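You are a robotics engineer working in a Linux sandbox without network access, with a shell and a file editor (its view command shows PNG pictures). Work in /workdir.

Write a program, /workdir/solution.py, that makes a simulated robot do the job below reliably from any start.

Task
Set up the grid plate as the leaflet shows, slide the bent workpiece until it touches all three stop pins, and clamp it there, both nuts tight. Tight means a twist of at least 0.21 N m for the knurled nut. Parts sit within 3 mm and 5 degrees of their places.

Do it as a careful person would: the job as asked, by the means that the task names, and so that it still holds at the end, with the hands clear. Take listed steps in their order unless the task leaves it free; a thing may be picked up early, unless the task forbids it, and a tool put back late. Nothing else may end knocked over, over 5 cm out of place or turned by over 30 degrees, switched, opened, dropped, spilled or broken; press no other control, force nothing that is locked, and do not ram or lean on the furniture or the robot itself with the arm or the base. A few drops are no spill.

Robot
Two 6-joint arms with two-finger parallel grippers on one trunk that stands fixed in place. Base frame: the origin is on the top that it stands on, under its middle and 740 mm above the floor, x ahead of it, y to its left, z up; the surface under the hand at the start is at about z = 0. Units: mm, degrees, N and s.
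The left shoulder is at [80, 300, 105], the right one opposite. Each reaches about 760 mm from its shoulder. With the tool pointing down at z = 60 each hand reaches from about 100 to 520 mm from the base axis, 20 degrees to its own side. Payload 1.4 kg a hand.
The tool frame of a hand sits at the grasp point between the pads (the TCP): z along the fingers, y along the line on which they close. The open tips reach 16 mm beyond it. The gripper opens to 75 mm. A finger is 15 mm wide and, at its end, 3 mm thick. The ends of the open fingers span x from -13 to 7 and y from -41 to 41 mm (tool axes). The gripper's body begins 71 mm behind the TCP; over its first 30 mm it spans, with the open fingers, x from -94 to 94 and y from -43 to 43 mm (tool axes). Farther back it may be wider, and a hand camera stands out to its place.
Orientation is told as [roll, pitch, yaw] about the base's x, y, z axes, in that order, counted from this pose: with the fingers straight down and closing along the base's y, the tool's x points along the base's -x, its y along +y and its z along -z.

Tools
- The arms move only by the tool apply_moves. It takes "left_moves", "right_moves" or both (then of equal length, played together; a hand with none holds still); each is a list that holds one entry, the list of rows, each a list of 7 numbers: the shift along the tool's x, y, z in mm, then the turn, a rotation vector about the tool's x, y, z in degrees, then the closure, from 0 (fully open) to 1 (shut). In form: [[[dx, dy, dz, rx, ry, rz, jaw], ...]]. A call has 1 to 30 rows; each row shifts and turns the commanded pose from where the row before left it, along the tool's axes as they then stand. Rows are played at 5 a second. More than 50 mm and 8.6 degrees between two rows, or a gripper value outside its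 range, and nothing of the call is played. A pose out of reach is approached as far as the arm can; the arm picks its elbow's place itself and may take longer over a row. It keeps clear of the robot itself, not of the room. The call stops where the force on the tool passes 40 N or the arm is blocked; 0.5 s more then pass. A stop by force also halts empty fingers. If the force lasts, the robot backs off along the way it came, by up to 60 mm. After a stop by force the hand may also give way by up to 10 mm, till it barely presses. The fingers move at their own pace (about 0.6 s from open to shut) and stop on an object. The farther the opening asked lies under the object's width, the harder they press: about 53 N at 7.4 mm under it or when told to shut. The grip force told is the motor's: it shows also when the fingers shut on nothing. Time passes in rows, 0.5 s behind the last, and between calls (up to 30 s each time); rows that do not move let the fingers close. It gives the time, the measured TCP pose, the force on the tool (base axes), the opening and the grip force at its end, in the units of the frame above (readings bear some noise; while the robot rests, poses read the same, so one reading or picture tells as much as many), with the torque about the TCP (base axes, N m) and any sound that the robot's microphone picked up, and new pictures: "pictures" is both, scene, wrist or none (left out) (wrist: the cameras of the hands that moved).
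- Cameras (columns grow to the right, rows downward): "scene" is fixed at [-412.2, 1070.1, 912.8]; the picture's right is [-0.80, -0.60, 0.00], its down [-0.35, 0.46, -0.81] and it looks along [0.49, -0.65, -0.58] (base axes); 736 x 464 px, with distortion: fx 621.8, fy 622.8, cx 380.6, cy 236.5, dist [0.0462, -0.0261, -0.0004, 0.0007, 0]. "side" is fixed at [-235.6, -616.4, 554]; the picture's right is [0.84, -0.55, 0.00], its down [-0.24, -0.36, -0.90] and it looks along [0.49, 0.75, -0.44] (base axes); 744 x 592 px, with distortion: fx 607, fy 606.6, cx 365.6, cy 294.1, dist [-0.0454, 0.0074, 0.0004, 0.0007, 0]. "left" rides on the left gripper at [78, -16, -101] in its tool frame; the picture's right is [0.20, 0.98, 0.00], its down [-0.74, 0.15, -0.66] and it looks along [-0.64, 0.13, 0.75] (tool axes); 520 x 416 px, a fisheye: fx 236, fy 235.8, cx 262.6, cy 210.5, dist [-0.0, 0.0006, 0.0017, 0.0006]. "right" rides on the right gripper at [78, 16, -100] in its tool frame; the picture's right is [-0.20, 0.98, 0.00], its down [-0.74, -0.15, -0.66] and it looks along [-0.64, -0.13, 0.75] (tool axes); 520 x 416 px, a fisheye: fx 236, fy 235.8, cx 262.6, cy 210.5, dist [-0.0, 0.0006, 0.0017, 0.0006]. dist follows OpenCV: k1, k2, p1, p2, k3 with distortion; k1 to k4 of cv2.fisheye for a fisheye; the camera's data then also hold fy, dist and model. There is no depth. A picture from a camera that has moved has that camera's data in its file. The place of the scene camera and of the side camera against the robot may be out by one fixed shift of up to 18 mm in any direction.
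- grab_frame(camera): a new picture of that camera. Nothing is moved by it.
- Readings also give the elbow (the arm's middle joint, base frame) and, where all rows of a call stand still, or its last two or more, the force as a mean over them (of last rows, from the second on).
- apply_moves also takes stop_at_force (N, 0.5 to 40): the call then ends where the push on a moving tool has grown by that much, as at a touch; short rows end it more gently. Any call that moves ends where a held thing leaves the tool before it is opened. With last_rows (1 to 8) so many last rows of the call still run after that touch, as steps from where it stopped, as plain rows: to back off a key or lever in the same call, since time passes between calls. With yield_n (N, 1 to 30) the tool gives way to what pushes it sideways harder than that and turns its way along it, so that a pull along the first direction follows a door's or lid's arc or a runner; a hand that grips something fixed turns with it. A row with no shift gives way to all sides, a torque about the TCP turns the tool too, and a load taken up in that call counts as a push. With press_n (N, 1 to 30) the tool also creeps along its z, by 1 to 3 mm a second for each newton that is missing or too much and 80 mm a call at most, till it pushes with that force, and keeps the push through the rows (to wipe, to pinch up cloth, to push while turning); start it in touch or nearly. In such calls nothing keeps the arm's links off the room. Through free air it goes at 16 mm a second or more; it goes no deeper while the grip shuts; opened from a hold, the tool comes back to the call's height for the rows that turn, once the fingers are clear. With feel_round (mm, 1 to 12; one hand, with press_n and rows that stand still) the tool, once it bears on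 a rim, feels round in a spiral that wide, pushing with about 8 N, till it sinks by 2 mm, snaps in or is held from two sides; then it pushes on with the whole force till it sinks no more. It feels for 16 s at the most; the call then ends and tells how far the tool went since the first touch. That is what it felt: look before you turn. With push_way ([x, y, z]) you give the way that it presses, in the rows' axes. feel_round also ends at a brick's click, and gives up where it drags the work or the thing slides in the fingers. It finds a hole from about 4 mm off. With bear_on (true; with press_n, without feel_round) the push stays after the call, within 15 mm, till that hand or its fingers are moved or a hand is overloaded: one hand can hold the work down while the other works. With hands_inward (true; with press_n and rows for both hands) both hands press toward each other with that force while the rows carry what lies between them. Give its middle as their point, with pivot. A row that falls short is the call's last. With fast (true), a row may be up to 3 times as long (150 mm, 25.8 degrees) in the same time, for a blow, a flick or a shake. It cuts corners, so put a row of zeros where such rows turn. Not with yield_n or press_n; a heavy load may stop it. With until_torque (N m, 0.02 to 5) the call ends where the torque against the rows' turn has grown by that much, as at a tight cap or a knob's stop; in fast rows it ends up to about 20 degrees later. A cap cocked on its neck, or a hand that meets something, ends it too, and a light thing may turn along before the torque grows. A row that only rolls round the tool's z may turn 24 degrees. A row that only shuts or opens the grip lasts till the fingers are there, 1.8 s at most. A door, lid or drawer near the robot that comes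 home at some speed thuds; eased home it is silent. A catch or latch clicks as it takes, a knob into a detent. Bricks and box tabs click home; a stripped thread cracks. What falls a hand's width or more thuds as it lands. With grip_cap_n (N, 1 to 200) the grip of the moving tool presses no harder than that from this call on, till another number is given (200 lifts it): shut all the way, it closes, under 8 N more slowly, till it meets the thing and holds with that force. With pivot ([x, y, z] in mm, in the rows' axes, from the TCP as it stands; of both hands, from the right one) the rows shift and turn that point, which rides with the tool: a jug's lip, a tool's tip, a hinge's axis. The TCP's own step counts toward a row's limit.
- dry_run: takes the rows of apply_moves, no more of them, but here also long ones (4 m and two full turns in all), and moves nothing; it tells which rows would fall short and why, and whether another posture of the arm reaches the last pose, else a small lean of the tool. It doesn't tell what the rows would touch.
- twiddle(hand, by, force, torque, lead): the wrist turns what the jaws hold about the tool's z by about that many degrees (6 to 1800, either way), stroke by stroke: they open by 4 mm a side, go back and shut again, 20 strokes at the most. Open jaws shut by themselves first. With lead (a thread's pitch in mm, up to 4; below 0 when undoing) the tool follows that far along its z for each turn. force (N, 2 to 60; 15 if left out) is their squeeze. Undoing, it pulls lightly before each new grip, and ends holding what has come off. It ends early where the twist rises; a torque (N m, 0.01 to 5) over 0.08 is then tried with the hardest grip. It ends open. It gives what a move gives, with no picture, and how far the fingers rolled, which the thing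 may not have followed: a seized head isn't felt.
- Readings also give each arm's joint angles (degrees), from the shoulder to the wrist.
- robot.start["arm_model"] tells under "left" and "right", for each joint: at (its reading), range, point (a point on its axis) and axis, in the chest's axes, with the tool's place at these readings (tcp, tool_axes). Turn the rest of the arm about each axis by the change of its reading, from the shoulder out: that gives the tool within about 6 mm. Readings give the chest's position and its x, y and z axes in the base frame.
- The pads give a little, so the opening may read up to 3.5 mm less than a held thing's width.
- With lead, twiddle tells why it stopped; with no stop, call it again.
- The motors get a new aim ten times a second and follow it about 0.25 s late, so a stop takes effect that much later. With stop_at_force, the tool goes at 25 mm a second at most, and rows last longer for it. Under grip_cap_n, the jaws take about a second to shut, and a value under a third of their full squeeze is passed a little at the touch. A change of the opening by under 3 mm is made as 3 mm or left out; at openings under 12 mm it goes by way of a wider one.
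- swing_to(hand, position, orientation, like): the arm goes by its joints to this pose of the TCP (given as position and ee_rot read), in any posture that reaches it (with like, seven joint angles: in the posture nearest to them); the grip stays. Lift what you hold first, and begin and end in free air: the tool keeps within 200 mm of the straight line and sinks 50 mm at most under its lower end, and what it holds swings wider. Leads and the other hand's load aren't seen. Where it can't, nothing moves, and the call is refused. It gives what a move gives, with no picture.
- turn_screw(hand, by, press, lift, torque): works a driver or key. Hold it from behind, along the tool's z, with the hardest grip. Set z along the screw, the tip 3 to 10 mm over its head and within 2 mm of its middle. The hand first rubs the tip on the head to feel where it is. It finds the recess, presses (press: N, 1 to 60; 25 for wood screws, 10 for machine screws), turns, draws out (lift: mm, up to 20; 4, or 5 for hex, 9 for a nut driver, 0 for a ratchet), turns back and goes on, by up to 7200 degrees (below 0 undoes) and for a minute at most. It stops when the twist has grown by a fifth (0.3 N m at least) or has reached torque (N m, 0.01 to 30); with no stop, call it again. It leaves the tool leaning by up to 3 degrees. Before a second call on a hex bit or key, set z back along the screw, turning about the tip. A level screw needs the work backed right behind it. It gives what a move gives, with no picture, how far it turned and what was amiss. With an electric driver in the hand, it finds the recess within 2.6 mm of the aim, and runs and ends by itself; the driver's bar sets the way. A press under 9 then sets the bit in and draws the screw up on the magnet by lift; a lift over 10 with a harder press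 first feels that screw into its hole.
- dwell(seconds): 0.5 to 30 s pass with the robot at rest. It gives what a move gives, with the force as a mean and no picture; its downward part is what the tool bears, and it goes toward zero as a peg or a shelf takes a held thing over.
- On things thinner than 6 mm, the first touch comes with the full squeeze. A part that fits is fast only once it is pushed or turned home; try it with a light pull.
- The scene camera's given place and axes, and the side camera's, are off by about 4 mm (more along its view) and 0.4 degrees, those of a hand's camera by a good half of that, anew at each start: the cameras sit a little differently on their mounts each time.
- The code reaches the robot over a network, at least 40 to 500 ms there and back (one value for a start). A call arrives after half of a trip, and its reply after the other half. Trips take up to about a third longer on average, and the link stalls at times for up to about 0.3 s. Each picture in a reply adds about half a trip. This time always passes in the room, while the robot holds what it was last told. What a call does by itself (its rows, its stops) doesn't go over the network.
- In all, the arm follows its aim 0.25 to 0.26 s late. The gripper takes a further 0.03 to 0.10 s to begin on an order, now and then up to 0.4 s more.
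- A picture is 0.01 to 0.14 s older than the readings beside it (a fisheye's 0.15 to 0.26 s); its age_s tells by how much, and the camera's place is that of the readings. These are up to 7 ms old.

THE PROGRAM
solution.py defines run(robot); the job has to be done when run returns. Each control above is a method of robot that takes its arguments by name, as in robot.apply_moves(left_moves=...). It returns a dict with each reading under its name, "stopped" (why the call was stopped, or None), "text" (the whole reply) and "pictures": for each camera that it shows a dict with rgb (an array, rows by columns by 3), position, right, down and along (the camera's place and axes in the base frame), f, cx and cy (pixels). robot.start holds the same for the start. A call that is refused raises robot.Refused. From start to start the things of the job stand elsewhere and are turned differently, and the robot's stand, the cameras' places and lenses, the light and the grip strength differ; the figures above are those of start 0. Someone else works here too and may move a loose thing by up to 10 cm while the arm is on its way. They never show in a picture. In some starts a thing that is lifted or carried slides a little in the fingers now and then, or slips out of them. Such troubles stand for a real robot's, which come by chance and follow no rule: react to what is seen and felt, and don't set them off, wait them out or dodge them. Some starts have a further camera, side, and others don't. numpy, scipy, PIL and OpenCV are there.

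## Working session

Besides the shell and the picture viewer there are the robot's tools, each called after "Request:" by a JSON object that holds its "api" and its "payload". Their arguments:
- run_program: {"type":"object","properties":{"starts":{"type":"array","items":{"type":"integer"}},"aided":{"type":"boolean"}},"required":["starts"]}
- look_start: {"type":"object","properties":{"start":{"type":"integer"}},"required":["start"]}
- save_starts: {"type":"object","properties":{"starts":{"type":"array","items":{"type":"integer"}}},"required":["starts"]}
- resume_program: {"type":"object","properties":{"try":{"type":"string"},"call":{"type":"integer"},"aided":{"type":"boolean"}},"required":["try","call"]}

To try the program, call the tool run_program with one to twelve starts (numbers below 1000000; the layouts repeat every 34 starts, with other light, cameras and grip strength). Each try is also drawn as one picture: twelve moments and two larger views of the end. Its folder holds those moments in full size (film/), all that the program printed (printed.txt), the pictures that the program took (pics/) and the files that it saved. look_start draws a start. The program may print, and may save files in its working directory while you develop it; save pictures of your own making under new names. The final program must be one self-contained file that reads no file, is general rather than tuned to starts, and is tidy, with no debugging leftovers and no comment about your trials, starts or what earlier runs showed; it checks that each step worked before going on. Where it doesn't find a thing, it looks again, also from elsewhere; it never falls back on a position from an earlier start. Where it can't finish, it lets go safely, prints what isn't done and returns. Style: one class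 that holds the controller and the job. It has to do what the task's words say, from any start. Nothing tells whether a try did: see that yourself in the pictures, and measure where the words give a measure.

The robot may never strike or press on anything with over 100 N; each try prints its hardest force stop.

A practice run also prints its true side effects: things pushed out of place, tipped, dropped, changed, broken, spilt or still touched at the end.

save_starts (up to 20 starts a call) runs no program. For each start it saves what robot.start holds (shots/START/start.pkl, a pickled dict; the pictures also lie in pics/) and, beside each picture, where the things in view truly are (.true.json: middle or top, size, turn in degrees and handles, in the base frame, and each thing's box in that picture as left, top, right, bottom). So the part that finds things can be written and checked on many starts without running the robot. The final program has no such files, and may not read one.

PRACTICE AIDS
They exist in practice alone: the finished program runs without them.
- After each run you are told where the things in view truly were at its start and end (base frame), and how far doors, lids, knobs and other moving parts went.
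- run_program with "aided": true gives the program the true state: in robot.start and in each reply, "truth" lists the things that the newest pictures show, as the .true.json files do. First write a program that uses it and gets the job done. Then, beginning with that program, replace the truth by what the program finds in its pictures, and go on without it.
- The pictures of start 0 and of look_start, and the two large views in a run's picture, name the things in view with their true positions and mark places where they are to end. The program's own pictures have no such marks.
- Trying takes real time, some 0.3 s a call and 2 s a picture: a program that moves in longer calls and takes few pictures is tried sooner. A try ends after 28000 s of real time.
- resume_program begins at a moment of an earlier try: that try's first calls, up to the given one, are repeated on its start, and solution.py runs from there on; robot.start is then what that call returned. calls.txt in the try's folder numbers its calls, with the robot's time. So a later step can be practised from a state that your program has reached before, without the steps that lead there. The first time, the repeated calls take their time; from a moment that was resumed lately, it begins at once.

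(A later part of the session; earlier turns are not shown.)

```bash
cd /workdir && cat src/f_find.py src/f_grasp.py
```

```text
    # ---- Finding things

    def bare(self, view, but=None):
        """A picture without the robot, the leaflet and the parts that are known."""
        shapes = MAST + self.leaflet
        for arm, q in view.others:
            shapes += arm_solids(arm.side, q + arm.errors[:6])[:3 if arm is view.arm else None]
        pieces = [piece for part in self.parts if part is not but for piece in part_pieces(part)]
        pieces += [place(self.plate, GRID[name] + lathe((3, 0), (3, STUD_HEIGHT))) for name in STUDS]
        out = masked(view, shade_of(view, shapes) | cover(view, pieces, 3))
        darker = cv2.morphologyEx(cv2.GaussianBlur(view.light, (0, 0), 1), cv2.MORPH_BLACKHAT, np.ones((61, 61)))
        on_plate = cover(view, [place(self.plate, box((*-PLATE_HALF, -PLATE_TOP), (*PLATE_HALF, 0)))])
        out.tints = {"black": tint(view, "black") * np.where(on_plate, ramp(darker, 0.5, 0.9), 1)}
        return out

    def supports(self, but=None):
        """The solids on which a part could come to rest."""
        return self.rack + [self.plate_solid()] + [
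            part_solids(part)[0] for part in self.parts if part is not but and part.home and part.kind in (PAD, WORKPIECE)]

    def trials(self, kind, view, point, leaning):
        """Poses in which a picture would show a part at a point, each with a handicap for being unlikely."""
        turns = [(stance[:3, :3], 0.01 * k + 0.005 * cost * bool(k)) for k, (stance, cost) in enumerate(kind.stances)]
        if leaning:
            axes, tilts = ([Y], (25, 45, 65, 115, 135)) if kind.closing is None else ([X, -X, Y, -Y], (18,))
            turns += [(turn(axis, tilt), 0.06) for axis in axes for tilt in tilts]
        floors = {0.0} | {round(shape.at[2, 3] + shape.half[2]) for shape in self.supports() if gap(shape, point[None])[0] < 45}
        out = []
        for rotation, handicap in turns:
            even = kind.closing is None and abs(rotation[2, 2]) > 0.99
            for turned in turn(Z, np.arange(0, 360, 360 if even else 15)) @ rotation:
                lowest = (kind.corners @ turned[2]).min()
                out += [(turned, floor - lowest, handicap) for floor in floors]
        if kind in (PAD, PIN) and PLATE_TOP in floors:
            out.append((np.eye(3), PLATE_TOP - PEG_LENGTH, -0.02))
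        return [(pose(turned, cast(view, point - view.camera[:3, 3], z + turned[2] @ kind.middle) - turned @ kind.middle), handicap)
                for turned, z, handicap in out]

    def stands(self, part):
        """Whether a part could be at a pose: on free ground, not inside anything, and borne by something."""
        corners, centre, supports = place(part.at, part.kind.corners), middle(part), self.supports()
        lowest = corners[:, 2].min()
        if not on_map(self.ground.view(np.uint8), centre[None])[0]:
            return False
        if abs(lowest - PLATE_TOP + PEG_LENGTH) < 1 and part.kind in (PAD, PIN):
            return np.linalg.norm(place(self.plate, HOLES) - centre * (X + Y) - PLATE_TOP * Z, axis=1).min() < 8
        under = np.array([[*centre[:2], lowest - 1]])
        bearers = [shape for shape in supports if not (part.kind.colour == "black" and shape in self.rack)]
        return (min(gap(shape, corners[corners[:, 2] > lowest + 4]).min() for shape in supports) > -4
                and (lowest < 2 or min(gap(shape, under)[0] for shape in bearers) < 0))

    def explain(self, views, kinds, point, leaning=False):
        """The kinds and poses that explain what the pictures show at a point, as parts with a score, best first."""
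        def worth(view):
            sight = point - view.camera[:3, 3]
            around = project(view, point + dots((-0.4, 0, 0.4), (-0.4, 0, 0.4)) * kinds[0].size)
            return sample(view.free.astype(np.float32), around).mean() ** 2 * np.maximum(-sight[2], 0) / np.linalg.norm(sight) ** 2.5

        views = sorted(views, key=worth, reverse=True)[:4]
        views = [view for view in views if worth(view) >= 0.3 * worth(views[0])]
        out = []
        for kind in kinds:
            poses, handicaps = zip(*self.trials(kind, views[0], point, leaning))
            out += [new_part(kind, at, score - handicap) for score, at, handicap in zip(*match(views, kind, point, poses), handicaps)]
        return filter(self.stands, sorted(out, key=lambda guess: -guess.score))

    def spots(self, views, colours, cells):
        """For each colour, the points at which the pictures agree on a patch of it, the clearest first."""
        out = {colour: [] for colour in colours}
        ground = on_map(self.ground.view(np.uint8), cells) > 0
        plate, rack = (on_map(footprint(shapes, 6).view(np.uint8), cells) > 0 for shapes in ([self.plate_solid()], self.rack))
        allowed = {"black": ~rack, "steel": ~grown(plate | rack, 12)}
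        for level in LEVELS:
            points = cells + level * Z
            mean, _ = overhead(views, points, colours + ["mat"])
            for colour in colours:
                size = 9.0 if colour == "steel" else 1.3
                shown = mean[colour] * ramp(mean["mat"], 0.6, 0.35) * ground * allowed.get(colour, 1)
                peak = cv2.GaussianBlur(shown, (0, 0), size) - cv2.GaussianBlur(shown, (0, 0), 4 * size)
                found = (peak > 0.17 + 0.25 * plate * (colour == "black")) & (peak == cv2.dilate(peak, disc(6 * size)))
                out[colour] += zip(peak[found], points[found])
        return {colour: [point for _, point in sorted(found, key=lambda entry: -entry[0])] for colour, found in out.items()}

    def recognise(self, views, kinds, cells=CELLS, but=None):
        """Parts that the pictures show and that are not known yet, of some kinds and their like in colour, best first."""
        views, found = [self.bare(view, but) for view in views], []
        for colour, points in self.spots(views, list(dict.fromkeys(kind.colour for kind in kinds)), cells).items():
            like, left = [kind for kind in KINDS if kind.colour == colour], views
            for point in points[:20]:
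                if not any(sample(view.free * tint(view, colour), project(view, point[None]))[0] > 0.2 for view in left):
                    continue
                guess = next(self.explain(left, like, point), None)
                if colour != "black" and (guess is None or guess.score < 0.45):
                    guess = next(self.explain(left, like, point, True), None)
                if guess and guess.score > 0.15:
                    found.append(guess)
                    left = [masked(view, cover(view, part_pieces(guess), 3)) for view in left]
        return sorted(found, key=lambda guess: -guess.score)

    def map_bench(self, views):
        """Finds where the bench is clear, the leaflet, the rack, the bin, and the ground on which parts can be."""
        (mean, most), (_, higher) = (overhead(views, CELLS + level * Z, ("mat", "white", "black", "brass")) for level in LEVELS)
        self.clear = (most["mat"] > 0) & (higher["mat"] > 0)
        known = footprint(FEET + [self.plate_solid()], 8)
        self.leaflet = find_leaflet((most["mat"] > 0) | known, mean["white"]) or self.leaflet
        self.rack = find_rack((most["mat"] + higher["mat"] == 0) & ~known, mean["black"]) or self.rack
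        self.bin = grown(opened(mean["brass"] > 0.5, 32), 24) & ~self.clear
        self.known = footprint(FEET + [self.plate_solid()] + self.rack + self.leaflet, 12)
        large = [island for island, _, length in islands(opened(~self.clear & ~self.known, 8)) if length > 260]
        self.ground = ~grown(np.any(large + [self.bin], 0), 12) & ~footprint(FEET + self.leaflet, 6)

    def map_around(self, views, point):
        """Clears the map round a point where near pictures show bare bench."""
        cells = cells_near(point, 130)
        seen = np.all([overhead(views, cells + level * Z, ["mat"])[1]["mat"] > 0 for level in LEVELS], 0)
        columns, rows = ((cells[seen, :2] - MAP_LOW) / CELL).round().astype(int).T
        self.clear[rows, columns] = True
        self.map_clutter()

    def map_clutter(self, height=CLUTTER_HEIGHT):
        """Takes all that is neither clear nor known for an obstacle."""
        self.known |= footprint([shape for part in self.parts for shape in part_solids(part)], 14)
        rest = opened(~self.clear & ~self.known, 4)
        self.furniture = self.leaflet + self.rack + [patch(rest, height), patch(self.bin, BIN_HEIGHT)]

    # ---- Choosing grasps

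    def sunk(self, kind, at):
        """How far a part at a pose has to rise to come out of a hole or off a stud."""
        local = np.linalg.inv(self.plate) @ at
        name = min(GRID, key=lambda name: np.linalg.norm((GRID[name] - local[:3, 3])[:2]))
        if np.linalg.norm((GRID[name] - local[:3, 3])[:2]) > 5 or local[2, 2] < 0.9:
            return 0.0
        return max(0.0, (STUD_HEIGHT if name in STUDS and kind.bores else 0) - local[2, 3])

    def stop(self, kind, at, cost=0.0, name=None, skews=(0,)):
        """A place where a part can be taken or left. It may be taken askew by some angles, as the fingers square it."""
        rise = LIFT + self.sunk(kind, at) if kind is not WORKPIECE else 32 + 28 * (at[2, 3] > PLATE_TOP)
        about = place(at, kind.anchor)
        poses = pose(position=about) @ pose(turn(Z, skews)) @ pose(position=-about) @ at
        return Record(at=at, cost=cost, name=name, rise=rise, poses=(poses[:, None] @ kind.spins).reshape(-1, 4, 4),
                      skew_costs=np.repeat((np.array(skews) / 14) ** 2, len(kind.spins)))

    def relays(self, part):
        """Places to leave a part so as to take it anew: spare holes, and free spots on the bench."""
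        kind, stops = part.kind, []
        shapes = self.obstacles(part)
        if kind in (PAD, PIN):
            for name in ("A1", "A3", "A5", "D5", "G1", "G3", "G5"):
                at = self.plate @ pose(position=GRID[name] - PEG_LENGTH * Z)
                if min(gap(shape, place(at, 20 * Z[None]))[0] for shape in shapes) > 18:
                    stops.append(self.stop(kind, at, 2.5, name))
        spots = np.array([[x, y, 12.0] for x in range(60, 521, 20) for y in range(-700, 701, 20)])
        room = np.min([gap(shape, spots) for shape in shapes + [self.plate_solid()]], 0)
        room = room - np.linalg.norm(kind.corners - kind.middle, axis=1).max()
        roomy = (room > 20) & (np.min([gap(foot, spots) for foot in FEET], 0) > 100)
        spots, room = spots[roomy], room[roomy]
        wishes = [middle(part), self.plate[:3, 3], (200, 0, 0), (380, 0, 0)]
        wishes += [(x, y * side, 0) for x, y in ((260, 130), (330, 300), (230, 480)) for side in (1, -1)]
        chosen = {np.argmin(np.linalg.norm(spots - wish, axis=1) - 3 * np.minimum(room, 60)) for wish in wishes if len(spots)}
        for k in sorted(chosen):
            for stance, cost in kind.stances:
                even = kind.closing is None and abs(stance[2, 2]) > 0.9
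                for yaw in range(0, 360, 360 if even else 30):
                    at = pose(turn(Z, yaw)) @ stance
                    at = shifted(at, (spots[k] - place(at, kind.middle)) * [1, 1, 0])
                    stops.append(self.stop(kind, at, cost + 2 * ramp(room[k], 50, 20)))
        return stops

    def rate_reach(self, arm, stop, tools):
        """The cost of tool poses at a stop, as far as the arm's reach, the bench and earlier failures go."""
        cost = np.full(tools.shape[:-2], np.inf, np.float32)
        likely = (tools[..., 2, 2] < -0.42) & (np.abs(tools[..., 2, 1]) < 0.45)
        likely[likely] = (tools[likely][:, 2] @ HAND_EXTREMES).min(1) > 0.5
        tools = tools[likely]
        q = self.solve(arm, tools)
        read = q - arm.errors[:6]
        spare = np.minimum(np.minimum(read - JOINT_LOW, JOINT_HIGH - read).min(1), q[:, 2] + 62)
        lean = np.degrees(np.arcsin(np.abs(tools[:, 2, :2])))
        rated = (2 * ramp(spare, 14, 3) + (lean[:, 0] / 40) ** 2 + lean[:, 1] / 8 + np.abs(q[:, 4]) / 90
                 + np.abs(q[:, 5]) / 200 + ramp(q[:, 2], 0, -60))
        for distance, alignment in likeness(tools, arm.failures, stop):
            rated += 4 * ramp(distance, 36, 18) * ramp(alignment, 2.4, 2.9)
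        for distance, alignment in likeness(tools, arm.barred, stop):
            rated[(distance < 8) & (alignment > 2.95)] = np.inf
        cost[likely] = np.where(spare > 3, rated, np.inf)
        return cost

    def rate_room(self, arm, hand, stop, tools, shapes):
        """The further cost of tool poses for how near the hand comes to things there and on its ways in and out."""
        q = self.solve(arm, passages(stop, tools))
        good = self.reachable(arm, q).all(0)
        cost = np.full(len(tools), np.inf)
        if good.any():
            below, beside, body = self.clearance(arm, q[:, good].reshape(-1, 6), hand, shapes).reshape(3, len(q), -1).min(1)
            tight = 1.5 * ramp(below, 3, 0.5) + 6 * ramp(beside, 14, 1.5) ** 2 + 6 * ramp(body, BODY_CLEAR, BODY_HIT) ** 2
            cost[good] = np.where((below > 0.5) & (beside > 1.5) & (body > BODY_HIT), tight, np.inf)
        return cost

    def barred(self, arm, hand, stop, tool):
        """Whether the robot's guard would keep an arm from a pose near its body. Such poses are remembered."""
        q = self.solve(arm, passages(stop, tool))
        if self.clearance(arm, q, hand, [])[2].min() > BODY_CLEAR or self.permitted(arm, q).all():
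            return False
        arm.barred.append(tool)
        return True

    def plan(self, part, goal, holder=None, relay=True):
        """The next step on the cheapest chain of carries to a goal: the arm, the stop and the tool's pose there.
        That is a grasp, or, for a part in a hand, where to leave it. None if there is no such chain."""
        kind = part.kind
        grasps, grasp_costs = kind.grasps, kind.grasp_costs + 4
        if holder:
            grasps, grasp_costs = np.concatenate([grasps, [np.linalg.inv(part.grip)]]), np.r_[grasp_costs, np.inf]
        loose = kind is STRAP and part.at[2, 3] < 15 or kind in (PIN, SLEEVE) and abs(part.at[2, 2]) < 0.7
        stops = [goal] + ([] if holder else [self.stop(kind, part.at, np.inf, skews=(0, 15, -15, 30, -30) if loose else (0,))])
        shapes, checked, costs, refusals = self.obstacles(part), {}, [], 0

        def rough_costs(arm, stop, grasps):
            return self.rate_reach(arm, stop, stop.poses[:, None] @ grasps) + stop.skew_costs[:, None]

        def best_spin(stop, arm, grasp):
            tools, cost = stop.poses @ grasp, rough_costs(arm, stop, grasp[None])[:, 0]
            left = np.isfinite(cost)
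            cost[left] += self.rate_room(arm, kind.hand, stop, tools[left], shapes)
            return cost.min(), tools[cost.argmin()]

        for enough in (13 if holder is None else 6, 40) if relay else [40]:
            stops += self.relays(part) if costs else []
            costs += [[rough_costs(arm, stop, grasps).min(0) for arm in self.arms] for stop in stops[len(costs):]]
            table = np.array(costs)
            if kind is NUT:
                table[0][:, np.abs(grasps[:, 2, 2]) < 0.998] = np.inf
            while refusals < 50 and len(checked) < 5000:
                for key, (cost, _) in checked.items():
                    table[key] = cost
                total, steps = cheapest_chain(table, np.array([stop.cost for stop in stops]), grasp_costs,
                                              holder and self.arms.index(holder))
                if total > enough:
                    break
                doubtful = [key for key in steps if key not in checked]
                if not doubtful:
                    doubtful = [key for key in steps if self.barred(self.arms[key[1]], kind.hand, stops[key[0]], checked[key][1])]
                    refusals += len(doubtful)
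                if not doubtful:
                    stop, arm, _ = steps[0]
                    return Record(arm=self.arms[arm], stop=stops[stop], tool=checked[steps[0]][1], width=None, cost=total)
                for stop, arm, grasp in doubtful:
                    checked[stop, arm, grasp] = best_spin(stops[stop], self.arms[arm], grasps[grasp])
        return None

    def plan_pinch(self, part):
        """A step that takes a part anyhow, with the width that it has that way, if it allows no proper grasp. Or None."""
        stop, shapes, steps = self.stop(part.kind, part.at), self.obstacles(part), []
        corners, slopes = place(part.at, part.kind.corners), np.abs(PINCHES[:, 2, 1])
        widths = 2 * np.abs((corners - middle(part)) @ PINCHES[:, :, 1].T).max(0)
        tools = pose(PINCHES, middle(part)) @ pose(position=(-1, 0, -13))
        lowest = (tools[:, 2] @ HAND_EXTREMES).min(1) - slopes * (widths / 2 + 12)
        tools = shifted(tools, np.outer(np.maximum(1.5 - lowest, 0), Z))
        bites = corners[:, 2].max() - tools[:, 2] @ [1, 0, 16, 1] - slopes * widths / 2
        for width in range(14, 60, 5):
            fitting, hand = (np.abs(widths - width - 2.5) <= 2.5) & (bites > 1.5), hand_balls(width + JAW_ROOM, width)
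            for arm in self.arms:
                costs = self.rate_reach(arm, stop, tools[fitting]) + 8 / bites[fitting] + width / 30
                left = np.isfinite(costs)
                costs[left] += self.rate_room(arm, hand, stop, tools[fitting][left], shapes)
                steps += [Record(arm=arm, stop=stop, tool=tool, width=width, cost=cost, hand=hand)
                          for tool, cost in zip(tools[fitting], costs) if np.isfinite(cost)]
        steps.sort(key=lambda step: step.cost)
        return next((step for step in steps[:120] if not self.barred(step.arm, step.hand, stop, step.tool)), None)
```

```bash
cd /workdir && cat src/g_act.py
```

```text
    # ---- Close looks

    def unhidden(self, view, part=None):
        """A picture without what the parts hide. Given a part, all that stands in front of it is left out."""
        eye = view.camera[:3, 3]
        reach = np.inf if part is None else np.linalg.norm(middle(part) - eye)
        before = [other for other in self.parts if other is not part and np.linalg.norm(middle(other) - eye) < reach]
        hidden = cover(view, [piece for other in before for piece in part_pieces(other)], 2)
        if part is not None:
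            walls = [shape for shape in self.rack + [self.plate_solid()] if middle(part)[2] < shape.at[2, 3] + shape.half[2]]
            hidden |= shade_of(view, walls, reach)
        return masked(view, hidden)

    def refit(self, view, part, frame, spread, turns=(0,)):
        """Corrects a part's pose from a picture, if it is about where it was taken to be, or turned about the frame's y."""
        view, best = self.unhidden(view, part), Record(quality=0.52, at=None)
        for angle in turns:
            guess = frame @ pose(turn(Y, angle)) @ np.linalg.inv(frame) @ part.at
            for reaches in ((4, 3, 2, 2), (9, 6, 4, 3, 2, 2), (22, 14, 9, 6, 4, 3, 2, 2)):
                if best.quality < 0.87:
                    fit = fit_outline([view], part.kind, guess, frame, spread, reaches)
                    best = fit if fit.quality > best.quality + 0.03 else best
            if best.quality > 0.7:
                break
        part.at = part.at if best.at is None else best.at
        return best.at is not None

    def refit_resting(self, view, part, spread):
        return self.refit(view, part, pose(position=middle(part)), resting_spread(part, spread))

    def refit_held(self, view, part):
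        tool = self.tool(view.arm)
        part.at = tool @ part.grip
        found = self.refit(view, part, tool, [2.5, 0.5, 1.5, 1.5, 3, 1.5], (0, 15, -15, 30, -30))
        part.grip = np.linalg.inv(tool) @ part.at
        return found

    def plate_in(self, view):
        """The plate's pose as one picture has it, which cancels what is left of the arm's errors there."""
        fix = track_holes(self.unhidden(view), np.linalg.inv(self.plate) @ view.camera, HOLES, (6, 3), 0.6)
        if fix is None or fix.miss > 0.6:
            return self.plate
        return view.camera @ np.linalg.inv(fix.camera) @ pose(position=HOLE_DEPTH_SEEN * Z)

    def identify(self, views, part):
        """The kinds and poses that fit near pictures of a part, best first, with scores up to 1."""
        open_views, out = [self.unhidden(view, part) for view in views], []
        bare = [self.bare(view, part) for view in open_views]

        def rated(guess, used, spread):
            fit = fit_outline(open_views[used], guess.kind, guess.at, pose(position=middle(guess)), spread, (7, 5, 3, 2, 2))
            coloured = match(bare[used], guess.kind, place(fit.at, guess.kind.middle), [fit.at], 1)[0][0]
            return 0.6 * fit.quality + 0.4 * coloured, fit.at

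        for leaning in (False, True):
            for guess in distinct(self.explain(bare, alike(part.kind), middle(part), leaning), 35, 4):
                if leans(guess):
                    guess.at = rated(guess, slice(None), [4, 4, 4, 10, 10, 10])[1]
                fits = [rated(guess, slice(k, k + 1), resting_spread(guess, 4)) for k in range(len(views))]
                unlikely = 0.05 * leans(guess) + 0.05 * (guess.at[2, 2] < -0.9 and guess.kind is not PAD)
                at = fits[0][1] if leans(guess) else grounded(views[0], guess, fits[0][1])
                out.append(new_part(guess.kind, at, np.mean([score for score, _ in fits]) - unlikely))
            out.sort(key=lambda guess: -guess.score)
            if out and out[0].score > 0.7:
                break
        return distinct(out, 20, 2)

    def inspect(self, part):
        """Looks at a resting part from near by and follows it if it was moved. It is forgotten if it is not found."""
        for _ in range(3):
            views, guesses = [], []
            for slant in (36, 64):
                view = self.look_from(slant, middle(part), (160, 200, 260, 340), views)
                if view is None:
                    break
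                views.append(view)
                guesses = self.identify(views, part)
                scores = [guess.score for guess in guesses] + [0, 0]
                if scores[0] < 0.25 or scores[0] > max(0.62, scores[1] + 0.11) and not leans(guesses[0]):
                    break
            if guesses and guesses[0].score > (0.52 if part.kind.colour == "black" else 0.4):
                part.kind, part.at, part.score = guesses[0].kind, guesses[0].at, guesses[0].score
                self.map_around(views, middle(part))
                return True
            moved = self.recognise(views, [part.kind], cells_near(middle(part), 150), part) if views else []
            moved = [guess for guess in moved if guess.score > 0.25 and np.linalg.norm(middle(guess) - middle(part)) > 8]
            if not moved:
                break
            part.kind, part.at = moved[0].kind, moved[0].at
        self.forget(part)
        return False

    def on_plate(self, part):
        return gap(self.plate_solid(), middle(part)[None] * (X + Y))[0] < 0

    def forget(self, part):
        self.parts.remove(part)
        self.missed[part.kind] = middle(part) * (X + Y)

    def survey(self):
        """Pictures of the whole bench from both hands."""
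        views = []
        for arm in self.arms:
            self.set_jaw(arm, 75, 0)
            views += [self.look(arm) for q in SURVEY if self.travel(arm, mirrored(arm.side, q) + arm.errors[:6])]
        return views

    def take_stock(self, views):
        """Maps the bench anew, with all the loose parts on it."""
        self.parts = [part for part in self.parts if part.home]
        self.map_bench(views)
        self.parts += self.recognise(views, KINDS)
        self.map_clutter()

    def candidates(self, kind):
        """Things that may be loose parts of a kind: known ones, then ones near where it was lost, then ones anywhere."""
        def known():
            loose = [part for part in self.parts if not part.home and part.kind in alike(kind)]
            return sorted(loose, key=lambda part: (part.tries + (part.kind is not kind), not self.on_plate(part), -part.score))

        def around(point, distances, looks):
            views = []
            for _ in range(looks):
                views += filter(None, [self.look_from(10, point, distances, views)])
                for part in self.recognise(views, [kind], cells_near(point, 260))[:3] if views else ():
                    self.parts.append(part)
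                    yield part

        yield from known()
        if kind in self.missed:
            yield from around(self.missed[kind], (250, 320), 3)
        self.take_stock([self.develop(view) for view in self.survey()])
        yield from known()
        for _, point, _ in islands(opened(self.ground & ~self.clear & ~self.known, 4)):
            yield from around(point, (200, 280), 1)
        for point in dots((160, 420), (0, 280, -280, 560, -560)):
            yield from around(point, (280, 360), 1)

    # ---- Handling

    def attempt(self, action, part, step):
        """Does a planned step. If it fails, steps like it count as costlier from then on."""
        if step and not action(part, step):
            step.arm.failures.append(step.tool)
            return False
        return bool(step)

    def grasp(self, part, step):
        """Shuts the fingers on a part. Tells whether they have it."""
        arm, kind = step.arm, part.kind
        self.set_jaw(arm, (step.width or kind.width) + JAW_ROOM, 0)
        if not self.travel(arm, self.solve(arm, hover(step.tool))):
            return False
        before = part.at
        if not self.refit_resting(self.develop(self.look(arm)), part, 1.5):
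            return False
        tool = part.at @ np.linalg.inv(before) @ step.tool
        if np.linalg.norm((tool - step.tool)[:3, 3]) > 8:
            return False
        if self.glide(arm, tool @ pose(position=-4 * Z), 9):
            self.glide(arm, hover(self.tool(arm)), 8)
            return False
        self.settle(arm, tool, within=0.9, tries=3)
        self.set_jaw(arm, 0, 4)
        if not self.holds(arm, kind) and (arm.width < 4 or kind is WORKPIECE):
            self.let_go(arm, step.width or kind.width)
            return False
        part.grip, arm.held = np.linalg.inv(self.tool(arm)) @ part.at, part
        if self.holds(arm, kind) and step.width is None:
            anchor = place(np.linalg.inv(part.at), tool[:3, 3]) * (Z if kind.closing is None else 1)
            part.grip = squared(kind, part.grip, anchor)
        return True

    def holds(self, arm, kind):
        """Whether the fingers stand as they do with a part squarely between them."""
        return abs(arm.width + 1.2 - kind.width) < 2.6

    def unhand(self, arm):
        if arm.held:
            arm.held.at = self.tool(arm) @ arm.held.grip
            arm.held.grip = arm.held = None

    def let_go(self, arm, width=0):
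        """Opens the fingers beyond a width, or beyond where they stand, and backs away."""
        self.unhand(arm)
        self.set_jaw(arm, max(width, arm.width + 1) + JAW_ROOM - 4, 3)
        self.glide(arm, hover(self.tool(arm)), 8)

    def tool_for(self, part, at, near):
        """The tool's pose, closest to a given one, that holds a part at a pose."""
        spin = 0
        if part.kind.closing is None:
            local = np.linalg.inv(at) @ near @ part.grip
            spin = np.degrees(np.arctan2(local[1, 0] - local[0, 1], local[0, 0] + local[1, 1]))
        return at @ pose(turn(Z, spin)) @ np.linalg.inv(part.grip)

    def put(self, part, step):
        """Carries the part in the hand to a stop and sets it down, still held. Tells whether that worked."""
        arm, stop, grip = step.arm, step.stop, part.grip
        if not self.travel(arm, self.solve(arm, shifted(step.tool, stop.rise * Z))):
            self.glide(arm, shifted(self.tool(arm), 30 * Z), 5)
            return False
        view = self.develop(self.look(arm))
        self.refit_held(view, part)
        at = stop.at if stop.name is None else self.plate_in(view) @ np.linalg.inv(self.plate) @ stop.at
        tool = self.tool_for(part, at, step.tool)
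        if twist(part.kind, grip, part.grip) > 5 or np.linalg.norm((tool - step.tool)[:3, 3]) > 6:
            return False
        if not self.reachable(arm, self.solve(arm, shifted(tool, np.outer((0, stop.rise), Z))), 0).all():
            return False
        if self.sunk(part.kind, stop.at):
            return self.seat(arm, part, tool, self.sunk(part.kind, stop.at))
        self.settle(arm, shifted(tool, (stop.rise - 8) * Z), part.kind.middle @ part.grip[:3, :3].T + part.grip[:3, 3], 1.5, 2)
        return not (self.glide(arm, shifted(tool, 3 * Z), 5) or self.glide(arm, shifted(tool, -2 * Z), 2, False))

    def seat(self, arm, part, tool, depth):
        """Lowers a held part into its hole or over its stud. While it bears on the rim, it is tried farther and farther aside,
        mostly along the camera's line of sight, where the pictures tell least."""
        along = turn(Z, heading(tool[:3, 3] - (tool @ arm.mount)[:3, 3]))
        floor = tool[2, 3] + THREAD_LENGTH * (part.kind is NUT)
        tries, spacing = (22, 0.8) if part.kind is STRAP else (10, 1.5)
        for k in range(tries):
            aim = shifted(tool, along @ (turn(Z, 137.5 * k)[:, 0] * spacing * np.sqrt(k) * [1.25, 0.8, 0]))
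            self.glide(arm, shifted(aim, (depth + 5) * Z), 6)
            self.settle(arm, shifted(aim, (depth + 3) * Z), part.grip[:3, 3], 0.5, 2 if k else 4)
            if self.glide(arm, shifted(aim, (depth - 12) * Z), 3, False) or not self.holds(arm, part.kind):
                break
            if self.tool(arm)[2, 3] < max(tool[2, 3] + depth - 6, floor + 1.5):
                self.glide(arm, shifted(self.tool(arm), (floor - 3 - self.tool(arm)[2, 3]) * Z), 3, False)
                return True
        self.glide(arm, shifted(tool, (depth + LIFT) * Z), 5)
        return False

    def dropped(self, arm):
        """Whether the part has left the fingers. Then it is lost till it is found again."""
        part = arm.held
        if arm.width > 4 or part.kind is WORKPIECE and self.refit_held(self.develop(self.look(arm)), part):
            return False
        self.let_go(arm)
        self.forget(part)
        return True

    def set_aside(self, arm):
        """Leaves the part in the hand at a free place near by; from a little above it, if the fingers are in the way."""
        part, here = arm.held, self.tool(arm)[:3, 3]
        near = sorted(self.relays(part), key=lambda stop: np.linalg.norm(stop.at[:3, 3] - here) + 30 * stop.cost)[:80]
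        stops = (self.stop(part.kind, shifted(stop.at, height * Z), name=stop.name) for height in (0, 7, 18)
                 for stop in near if not (height and stop.name))
        for _, step in zip(range(4), filter(None, (self.plan(part, stop, arm, False) for stop in stops))):
            if self.attempt(self.put, part, step):
                return self.let_go(arm)
            if self.dropped(arm):
                return None
        self.park(arm)
        lowest = place(self.tool(arm) @ part.grip, part.kind.corners)[:, 2].min()
        self.glide(arm, shifted(self.tool(arm), -lowest * Z), 4, False, stop_at_force=12)
        return self.let_go(arm)

    def drag(self, piece):
        """Draws the workpiece toward an arm under its shut fingertips, for when its flange is out of reach."""
        arm = min(self.arms, key=lambda arm: abs(piece.at[1, 3] - 300 * arm.side))
        shapes, balls = self.obstacles(piece), hand_balls(0, 0)
        toward = heading([60, 300 * arm.side, 0] - piece.at[:3, 3])
        pulls = DRAG * turn(Z, toward + np.arange(-60, 61, 15))[:, :, 0]
        swept = place(piece.at, WORKPIECE.balls[:, :3]) + pulls[:, None, None] * np.linspace(0.3, 1, 5)[:, None, None]
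        room = np.min([gap(shape, swept).min((1, 2)) for shape in shapes + FEET + [self.plate_solid()]], 0)
        pull = pulls[(np.minimum(room, 25) + 0.3 * pulls @ pulls[4] / DRAG).argmax()]
        spots = place(piece.at, dots(np.linspace(-56, 56, 5), (-32, -5, 22)) + 2 * Z)
        leans = turn(Z, toward + np.arange(150, 211, 15))[:, None] @ turn(Y, -np.arange(0, 56, 5)) @ DOWN
        tools = pose(leans.reshape(-1, 3, 3), spots[:, None]).reshape(-1, 4, 4) @ pose(position=(-6, 0, -16))
        ways = np.array([tools, shifted(tools, 30 * Z), shifted(tools, pull)])
        q = self.solve(arm, ways)
        good = self.reachable(arm, q, 3).all(0)
        if good.any():
            good[good] = self.clearance(arm, q[0, good], balls, shapes + part_solids(piece)[1:])[1:].min(0) > 6
        for tool in sorted(tools[good], key=lambda tool: tool[2, 2] - tool[:3, 3] @ pull / 400 / DRAG)[:1]:
            self.set_jaw(arm, 0, 0)
            if self.travel(arm, self.solve(arm, shifted(tool, 30 * Z))):
                self.glide(arm, shifted(tool, -16 * Z), 4, False)
                self.glide(arm, shifted(tool, pull - 16 * Z), 3, False)
                piece.at = shifted(piece.at, pull)
                self.glide(arm, shifted(self.tool(arm), 60 * Z), 6)

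    def carry(self, part, goal):
        """Takes a part to a goal, or to a place from which it can be taken better. Tells whether it is at the goal."""
        take = self.plan(part, goal) or self.plan_pinch(part)
        if take is None and part.kind is WORKPIECE and not self.on_plate(part):
            self.drag(part)
        if not self.attempt(self.grasp, part, take):
            part.tries += 1
            return False
        arm = take.arm
        self.glide(arm, shifted(self.tool(arm), (take.stop.rise + 3) * Z), 5)
        for _ in range(4):
            step = take.width is None and self.holds(arm, part.kind) and self.plan(part, goal, arm)
            if self.attempt(self.put, part, step):
                self.let_go(arm)
                return step.stop is goal
            if self.dropped(arm):
                return False
        self.set_aside(arm)
        return False
```

```bash
cd /workdir && cat src/h_job.py src/z_run.py dev_log.py dev_run.py lg.sh show.py dev_edit.py
```

```text
    # ---- The job

    def get_bearings(self):
        """Calibrates both arms on the plate, maps the bench and finds the parts."""
        raised = [(arm, mirrored(arm.side, SURVEY[0])) for arm in self.arms]
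        rows = max(len(self.sweep(arm, [q])) for arm, q in raised)
        self.play([(arm, self.sweep(arm, [q], rows)) for arm, q in raised])
        views = self.survey()
        for arm in self.arms:
            self.learn_camera(arm, [view for view in views if view.arm is arm])
        unused = [self.develop(view) for view in views]
        for _ in range(2):
            unused = [view for view in unused if not self.sight_plate(view)]
        if self.plate is None:
            raise Unfinished("the grid plate was not found")
        self.map_bench([view for view in self.rebased(views) if view.arm.sightings])
        self.map_clutter(BIN_HEIGHT)
        for arm in self.arms[::-1]:
            for _ in range(4 if arm.sightings else 7):
                been = np.array([sighting.q for sighting in arm.sightings] + [view.q for view in views if view.arm is arm][len(SURVEY):] + [arm.q])

                def rate(sight, q):
                    novelty = np.linalg.norm((q[:, None] - been) * [1, 1.5, 1.5, 1, 1, 0.4], axis=2).min(1)
                    return 4 * np.maximum(0, sight[:, 2] + 0.8) + np.abs(q[:, 4]) / 40 - novelty / 30

                view = self.look_at(arm, self.plate[:3, 3], (230, 300, 380), rate)
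                if view is not None:
                    views.append(view)
                    self.sight_plate(view)
        self.take_stock(self.rebased(views))

    def rebased(self, views):
        for view in views:
            view.camera = self.camera(view.arm, view.q, view.slack)
        return views

    def offset(self, part, at, view):
        """How far a picture shows a part from a pose on the plate: shift and turn. None if it does not show it there."""
        part.at = at = self.plate_in(view) @ at
        turning = 1 if part.kind.closing is None else 5
        if not self.refit(view, part, pose(position=middle(part)), [2, 2, 2, 1.5, 1.5, turning]):
            return None
        return as_change(np.linalg.inv(at) @ part.at)

    def sits(self, part, at):
        """Whether a part that was just let go is seen at its place, by the hand as it stands or else from elsewhere."""
        views = [self.develop(self.look(self.busy))]
        while views[-1] is not None:
            off = self.offset(part, at, views[-1])
            if off is not None and np.linalg.norm(off[:3]) < 3.5 and np.linalg.norm(off[3:5]) < 4 and abs(off[5]) < 3:
                part.at = self.plate @ at @ nudge(off * (part.kind.closing is not None))
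                return True
            if len(views) == 3:
                break
            views.append(self.look_from(35, place(self.plate @ at, part.kind.middle), (160, 220), views))
        return False

    def install(self, entry):
        """Brings a part to its place in the fixture."""
        kind = entry.kind
        at = shifted(entry.at, OFF_THE_PINS * (kind is WORKPIECE))
        rests = shifted(at, THREAD_LENGTH * Z * (kind is NUT))
        for _ in range(14):
            part = next((part for part in self.candidates(kind) if self.inspect(part) and part.kind is kind), None)
            if part is None:
                raise Unfinished(f"no loose {kind.name} was found")
            if self.carry(part, self.stop(kind, self.plate @ at, name=entry.hole)) and self.sits(part, rests):
                part.home = entry
                return part
        raise Unfinished(f"the {kind.name} could not be put at {entry.hole}")

    def gaps(self, piece):
        """The workpiece's gaps to the three pins, as a picture from above shows them."""
        view = self.look_from(0, place(self.plate, np.array([-15.0, -5, 17])), (170, 220))
        at = np.linalg.inv(self.plate) @ piece.at
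        off = None if view is None else self.offset(piece, at, view)
        if off is None:
            return np.full(3, np.inf)
        piece.at = self.plate @ at @ nudge(off)
        pins = [GRID[entry.hole] + 16 * Z for entry in FIXTURE if entry.kind is PIN]
        return gap(part_solids(piece)[0], place(self.plate, np.array(pins))) - 8

    def slide(self, piece):
        """Slides the workpiece by its flange against the side pins and along them to the end pin, rocks it home,
        and gives it a last push with one finger."""
        goal = self.stop(WORKPIECE, self.plate @ piece.home.at, name=piece.home.hole)
        for _ in range(5):
            step = self.plan(piece, goal, relay=False)
            if self.attempt(self.grasp, piece, step):
                arm, axes = step.arm, self.plate[:3, :3]
                home = self.tool_for(piece, goal.at, step.tool)
                home[2, 3] = self.tool(arm)[2, 3]
                away = (self.tool(arm) - home)[:3, 3] @ axes[:, 0]

                def push(x, y, yaw=0.0):
                    self.glide(arm, pose(turn(Z, yaw) @ home[:3, :3], home[:3, 3] + axes @ [x, y, 0]), 1.5, False)

                for aim in ((away, 6), (away, 2), (-5, 2), (-4, 8, 1.5), (-4, 8, -1.5), (-4, 8)):
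                    push(*aim)
                self.unhand(arm)
                self.set_jaw(arm, 12, 3)
                push(-3, 12)
                self.glide(arm, home, 2)
                self.glide(arm, hover(self.tool(arm)), 8)
            if self.gaps(piece).max() < 0.5:
                return
        raise Unfinished("the workpiece does not touch all three pins")

    def free_turn(self, arm, nut, ask):
        """The widest run of headings, falling, through which an upright hand can turn a nut.
        It keeps well off the robot's body, or comes as near as the robot allows when asked."""
        yaws = np.arange(180, -180, -7.5)
        q = self.solve(arm, self.on_nut(nut.at, yaws, 0))
        free = self.reachable(arm, q, 5) & self.reachable(arm, self.solve(arm, self.on_nut(nut.at, yaws, HOVER)), 3)
        _, beside, body = self.clearance(arm, np.where(free[:, None], q, WORK_POSE), NUT.hand, self.obstacles(nut))
        run = longest_run(free & (beside > 3) & (body > (BODY_HIT if ask else BODY_CLEAR)))
        if ask and len(run) > 1:
            run = run[longest_run(np.r_[np.concatenate([self.permitted(arm, q[half]) for half in np.array_split(run, 2)]), False])]
        return yaws[run[:1]] - 7.5 * np.arange(min(len(run), 30))

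    def on_nut(self, at, yaws, height):
        return at @ pose(turn(Z, yaws) @ DOWN, np.multiply.outer(20 + height + 0 * yaws, Z))

    def tighten(self, nut):
        """Runs a nut down its stud, stroke by stroke, and twists it tight. Tells whether it took the twist."""
        for ask in (False, True):
            choices = [(arm, self.free_turn(arm, nut, ask)) for arm in self.arms]
            arm, yaws = max(choices, key=lambda choice: len(choice[1]) + 0.5 * (choice[0] is self.busy))
            if len(yaws) > 14:
                break
        self.set_jaw(arm, NUT.width + JAW_ROOM - 4, 0)
        if len(yaws) < 5 or not self.travel(arm, self.solve(arm, self.on_nut(nut.at, yaws[0], HOVER))):
            return False
        at = self.plate_in(self.develop(self.look(arm))) @ nut.home.at
        height, tight = max(nut.at[2, 3] - at[2, 3], 0), False
        self.glide(arm, self.on_nut(at, yaws[0], height), 7)
        fall = THREAD_PITCH * (yaws[0] - yaws) / 360
        for _ in range(int(1.6 * THREAD_LENGTH / fall[-1])):
            self.set_jaw(arm, 0, 3)
            if not self.holds(arm, NUT):
                break
            ring = self.solve(arm, self.on_nut(at, yaws[1:], height - 0.8 - fall[1:]))
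            tight = self.play([(arm, ring)], False, until_torque=0.25) and self.twist_tight(arm, at, height, yaws[-1])
            if tight:
                break
            height = max(height - fall[-1], 0)
            self.set_jaw(arm, NUT.width + JAW_ROOM - 4, 2)
            back = yaws[:np.abs((self.yaw_on(arm, at) - yaws + 180) % 360 - 180).argmin() + 1][::-1]
            self.play([(arm, self.solve(arm, self.on_nut(at, np.r_[back[1::2], yaws[0]], height)))], fast=True)
        self.let_go(arm, NUT.width)
        nut.at = shifted(self.plate @ nut.home.at, (0 if tight else height) * Z)
        return bool(tight)

    def yaw_on(self, arm, at):
        return heading((np.linalg.inv(at) @ self.tool(arm))[:3, :3] @ -X)

    def twist_tight(self, arm, at, height, last):
        """Twists on in small steps till the wrist trails far enough, then eases off. False if the nut still runs."""
        yaw, lags = self.yaw_on(arm, at), [0]
        for turned in np.arange(2, min((yaw - last) % 360 + 4, 40), 1.5):
            self.play([(arm, self.solve(arm, self.on_nut(at, np.array([yaw - turned]), height - 0.8)))], False)
            lags.append(arm.q[5] - arm.aim[5])
            if lags[-1] > TIGHT_LAG:
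                break
        self.play([(arm, [self.joints(arm)])], False)
        return lags[-1] > TIGHT_LAG or len(lags) > 12 and min(lags[-8:]) > LEAST_LAG

    def clamp(self, nut):
        """Tightens a nut and sees that it is down on its strap."""
        for _ in range(3):
            if self.tighten(nut) and self.sits(nut, nut.home.at):
                return
        raise Unfinished(f"the nut at {nut.home.hole} is not tight")

    def work(self):
        self.get_bearings()
        for part in list(filter(self.on_plate, self.parts)):
            self.inspect(part)
        for entry in FIXTURE:
            part = self.install(entry)
            if entry.kind is WORKPIECE:
                piece = part
                self.slide(piece)
            elif entry.kind is STRAP and entry.hole == STUDS[-1] and self.gaps(piece).max() > 0.5:
                self.slide(piece)
        nuts = [part for part in self.parts if part.home and part.kind is NUT]
        for nut in nuts + nuts[:1]:
            self.clamp(nut)

    def run(self):
        try:
            self.work()
            print("The workpiece is clamped against its three pins and both nuts are tight.")
        except (Unfinished, self.robot.Refused) as trouble:
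            left = [f"{entry.kind.name} at {entry.hole}" for entry in FIXTURE if entry not in [part.home for part in self.parts]]
            print(f"Not done: {trouble}. Not in place: {', '.join(left) or 'nothing'}. The workpiece is not clamped.")
        for arm in self.arms:
            if arm.held:
                self.set_aside(arm)
        for arm in sorted(self.arms, key=lambda arm: arm is not self.busy):
            self.park(arm)


def run(robot):
    Fixturer(robot).run()

# ---- dev logging
import pickle,time
np.set_printoptions(suppress=True,linewidth=200,precision=1)
LOG=open('log.txt','w'); F=None; VIEWS=[]
def log(*a): print(f"{getattr(F,'reply',{}).get('t',0):.0f}s #{CALLS[0]}",*a,file=LOG,flush=True)
CALLS=[0]; CAP=[2300]
class Spy:
    def __init__(s,r): s.r=r; s.start=r.start; s.Refused=r.Refused
    def __getattr__(s,n):
        def call(**k):
            if getattr(F,'reply',{}).get('t',0)>CAP[0]: raise TimeoutError('time cap')
            CALLS[0]+=1; out=getattr(s.r,n)(**k)
            if out.get('stopped') or n not in('apply_moves','grab_frame','dry_run') or 'sound' in out['text'] or n!='dry_run' and 'short' in out['text']: log(n,'|',' '.join(l for l in out['text'].splitlines() if not l.startswith(('left_','right_','chest','t:')))[:600])
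            return out
        return call
def wrap(name,after):
    old=getattr(Fixturer,name)
    def new(self,*a,**k):
        t=time.process_time(); r=old(self,*a,**k); after(self,r,time.process_time()-t,*a,**k); return r
    setattr(Fixturer,name,new)
def _look(f,v,dt,arm):
    v.n=len(VIEWS); v.t=getattr(f,'reply',{}).get('t',0)
    VIEWS.append(dict(hand=arm.name,rgb=cv2.imencode('.png',v.rgb)[1],q=v.q,slack=v.slack,width=v.width,lens=v.lens,others=[q for _,q in v.others],fits=[],errors=arm.errors,plate=f.plate,t=v.t))
wrap('look',_look)
_fo=fit_outline
def fit_outline(views,kind,at,frame,spread,reaches):
    r=_fo(views,kind,at,frame,spread,reaches); v=views[0]
    if hasattr(v,'n'):
        VIEWS[v.n]['fits'].append((kind.name,at,r.at,r.quality,v.camera)); reaches[0]==7 or log(f'  fit v{v.n} {kind.name} q={r.quality:.2f}',r.change,'at',place(r.at,kind.middle))
    return r
wrap('plan',lambda f,r,dt,part,goal,holder=None,relay=True: log('plan',part.kind.name,'held' if holder else '',r and f"{r.arm.name} cost {r.cost:.1f} stop {r.stop.name} {r.stop.at[:3,3]} axis {r.stop.at[:3,2]} toolz {r.tool[:3,2]} q {f.solve(r.arm,r.tool).round()} skew {np.degrees(np.arcsin(min(1,abs(r.tool[:3,1]@r.stop.at[:3,2 if part.kind.closing is None else 1 if part.kind is STRAP else 0])))):.0f}",'barred',[len(a.barred) for a in f.arms],f'{dt:.1f}cpu'))
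wrap('grasp',lambda f,r,dt,part,step: log('grasp',r,'w',step.arm.width,part.grip is not None and part.grip[:3,3]))
wrap('plate_in',lambda f,r,dt,v: log('  plate_in',r is not f.plate and as_change(np.linalg.inv(f.plate)@r)))
def _glide(f,r,dt,arm,goal,*a,**k):
    if PECK and a[:1]==(3,) and len(PECK[-1])%2: PECK[-1].append(f.tool(arm))
    if arm.held or r: log('  glide',r or '',f.tool(arm)[:3,3]-goal[:3,3],'F',arm.force,'w',arm.width)
wrap('glide',_glide)
wrap('settle',lambda f,r,dt,arm,goal,*a,**k: (PECK and PECK[-1].append(f.tool(arm)),log('  settle',r,f.tool(arm)[:3,3]-goal[:3,3])))
wrap('go',lambda f,r,dt,arm,goal: r or log('GO FAILED',arm.name,goal,f.joints(arm)))
def desc(g): return f"{g.kind.name} {g.score:.2f} {middle(g)} t{np.degrees(np.arccos(np.clip(g.at[2,2],-1,1))):.0f} y{heading(g.at[:3,0]):.0f}"
wrap('identify',lambda f,r,dt,views,part: log(' identify',[v.n for v in views],' | '.join(map(desc,r)),f'{dt:.1f}cpu'))
wrap('recognise',lambda f,r,dt,views,*a: log(' recognise',[v.n for v in views],' | '.join(map(desc,r)),f'{dt:.1f}cpu'))
wrap('inspect',lambda f,r,dt,part: r or log('INSPECT FAILED',desc(part)))
wrap('put',lambda f,r,dt,part,step: log('put' if r else 'PUT FAILED',step.stop.name,'grip',part.grip[:3,3]))
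wrap('plan_pinch',lambda f,r,dt,part: log('PINCH',part.kind.name,r and f"{r.arm.name} cost {r.cost:.1f} w {r.width} toolz {r.tool[:3,2]} y {r.tool[:3,1]} q {f.solve(r.arm,r.tool).round()}",f'{dt:.1f}cpu'))
wrap('set_aside',lambda f,r,dt,arm: log('ASIDE',f.tool(arm)[:3,3]))
PECK=[]
_seat=Fixturer.seat
def seat(f,arm,part,tool,depth):
    PECK.append([]); r=_seat(f,arm,part,tool,depth); P=np.array(PECK.pop()); ax=turn(Z,heading(tool[:3,3]-(tool@arm.mount)[:3,3]))
    tip=lambda t:(place(t,part.grip[:3,3])-place(tool,part.grip[:3,3]))@ax
    log('SEAT' if r else 'SEAT FAILED',part.kind.name,len(P)//2,f'lean {np.degrees(np.arccos(-tool[2,2])):.0f}',' '.join(f'({tip(a)[0]:.1f},{tip(a)[1]:.1f}>{tip(b)[2]-depth:.1f})' for a,b in zip(P[0::2],P[1::2]))); return r
Fixturer.seat=seat
wrap('drag',lambda f,r,dt,p: log('DRAG',f.tool(f.busy)[:3,2:].T,p.at[:3,3]))
wrap('dropped',lambda f,r,dt,arm: r and log('DROPPED',f.tool(arm)[:3,3]))
wrap('offset',lambda f,r,dt,part,at,v: log('  offset',v.n,r))
wrap('sits',lambda f,r,dt,part,at: log('sits' if r else 'SITS FAILED',part.kind.name))
wrap('gaps',lambda f,r,dt,part: log('gaps',r.round(2).tolist()))
wrap('free_turn',lambda f,r,dt,arm,nut,ask: log('free_turn',arm.name,r[:1],len(r)))
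wrap('twist_tight',lambda f,r,dt,arm,at,h,last: log('twist_tight',r,f'h {h:.1f}','T',f.reply[arm.name+'_wrist_torque']))
wrap('tighten',lambda f,r,dt,nut: log('tighten' if r else 'TIGHTEN FAILED'))
wrap('install',lambda f,r,dt,e: log('=== installed',e.kind.name,e.hole))
wrap('get_bearings',lambda f,r,dt: log('plate',f.plate[:3,3],heading(f.plate[:3,0]),[len(a.sightings) for a in f.arms],len(f.leaflet),len(f.rack),f'{dt:.0f}cpu'))
def dump(f):
    pickle.dump(f.robot.start,open('start.pkl','wb')); pickle.dump(VIEWS,open('views.pkl','wb'))
    pickle.dump(dict(plate=f.plate,arms=[(a.errors,a.mount,getattr(a,'gains',None)) for a in f.arms]),open('cal.pkl','wb'))
def run(robot):
    global F
    F=f=Fixturer(Spy(robot)); t=time.process_time()
    try: f.run()
    except Exception:
        import traceback; log('CRASH',traceback.format_exc()); print('CRASH',traceback.format_exc()[-300:])
    finally:
        dump(f); import resource; log('END cpu',round(time.process_time()-t),'rss',resource.getrusage(0).ru_maxrss//1024,'views',len(VIEWS))
#!/bin/bash
# lg.sh RUN from_pattern lines [exclude]
awk -v p="$2" 'f||$0~p{f=1;print}' runs/$1/log.txt | grep -v "${4:-plate_in\|  glide\|settle\|SEAT grip}" | sed 's/  */ /g; s/\[ /[/g; s/ \]/]/g; s/[0-9.]*cpu//' | cut -c1-${W:-190} | head -$3
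"""show.py run 61 62f ... : crops round the fitted part (or 'f' full picture) of logged views"""
exec(open('/workdir/dev_off.py').read())
KIND={k.name:k for k in (PAD,PIN,SLEEVE,NUT,STRAP,WORKPIECE)}
run=sorted(glob.glob(f'/workdir/runs/{sys.argv[1]}*'))[0]; L=pickle.load(open(run+'/views.pkl','rb')); ims=[]
for a in sys.argv[2:]:
    n=int(a.rstrip('fc')); d=L[n]; rgb=bright(cv2.imdecode(d['rgb'],1)); v=Record(rgb=rgb,lens=d['lens'],free=np.ones(rgb.shape[:2],bool))
    c,h=np.array([262,170.]),75
    if d['fits']:
        name,a0,a1,q,v.camera=d['fits'][-1]; P=project(v,place(a1,KIND[name].corners)); c=(P.min(0)+P.max(0))/2; h=np.ptp(P,axis=0).max()*.6+22
    if a[-1]=='f': c,h=np.array([262,208.]),240
    if a[-1]=='c': c,h=np.array([262,170.]),90
    S=400; k=S/2/h; im=cv2.warpAffine(rgb,np.array([[k,0,S/2-k*c[0]],[0,k,S/2-k*c[1]]]),(S,S),flags=cv2.INTER_CUBIC)
    for name,a0,a1,q,v.camera in d['fits'][-1:]:
        for _,_,pix,_ in outline(v,KIND[name],a1):
            for p in (pix-c)*k+S/2: cv2.circle(im,(int(p[0]*8),int(p[1]*8)),7,(255,0,255),-1,cv2.LINE_AA,3)
    cv2.putText(im,f"v{n} {d['hand']} {d['t']:.0f}s "+(f'q{q:.2f}' if d['fits'] else ''),(3,12),0,.45,(255,255,0)); ims.append(im)
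save('/workdir/tmp/a.png',tile(ims,min(4,len(ims))))
def sub(path,old,new):
    path='/workdir/src/'+path+'.py' if '.' not in path else path
    s=open(path).read(); assert s.count(old)==1,(path,s.count(old),old); open(path,'w').write(s.replace(old,new))
def method(path,name,new):
    """replace a method or function by name"""
    import re
    path='/workdir/src/'+path+'.py'; s=open(path).read()
    m=re.search(r'^( *)def '+name+r'\(.*?(?=^\1(?:def |# ----)|^(?!\1)\S|\Z)' if re.search(r'^    def '+name+r'\(',s,re.M) else r'^()def '+name+r'\(.*?(?=^\S)|^def '+name+r'\(.*',s,re.S|re.M)
    old=m.group(0); tail=old[len(old.rstrip('\n')):]
    open(path,'w').write(s[:m.start()]+(new.strip('\n')+tail if new else '')+s[m.end():])
```

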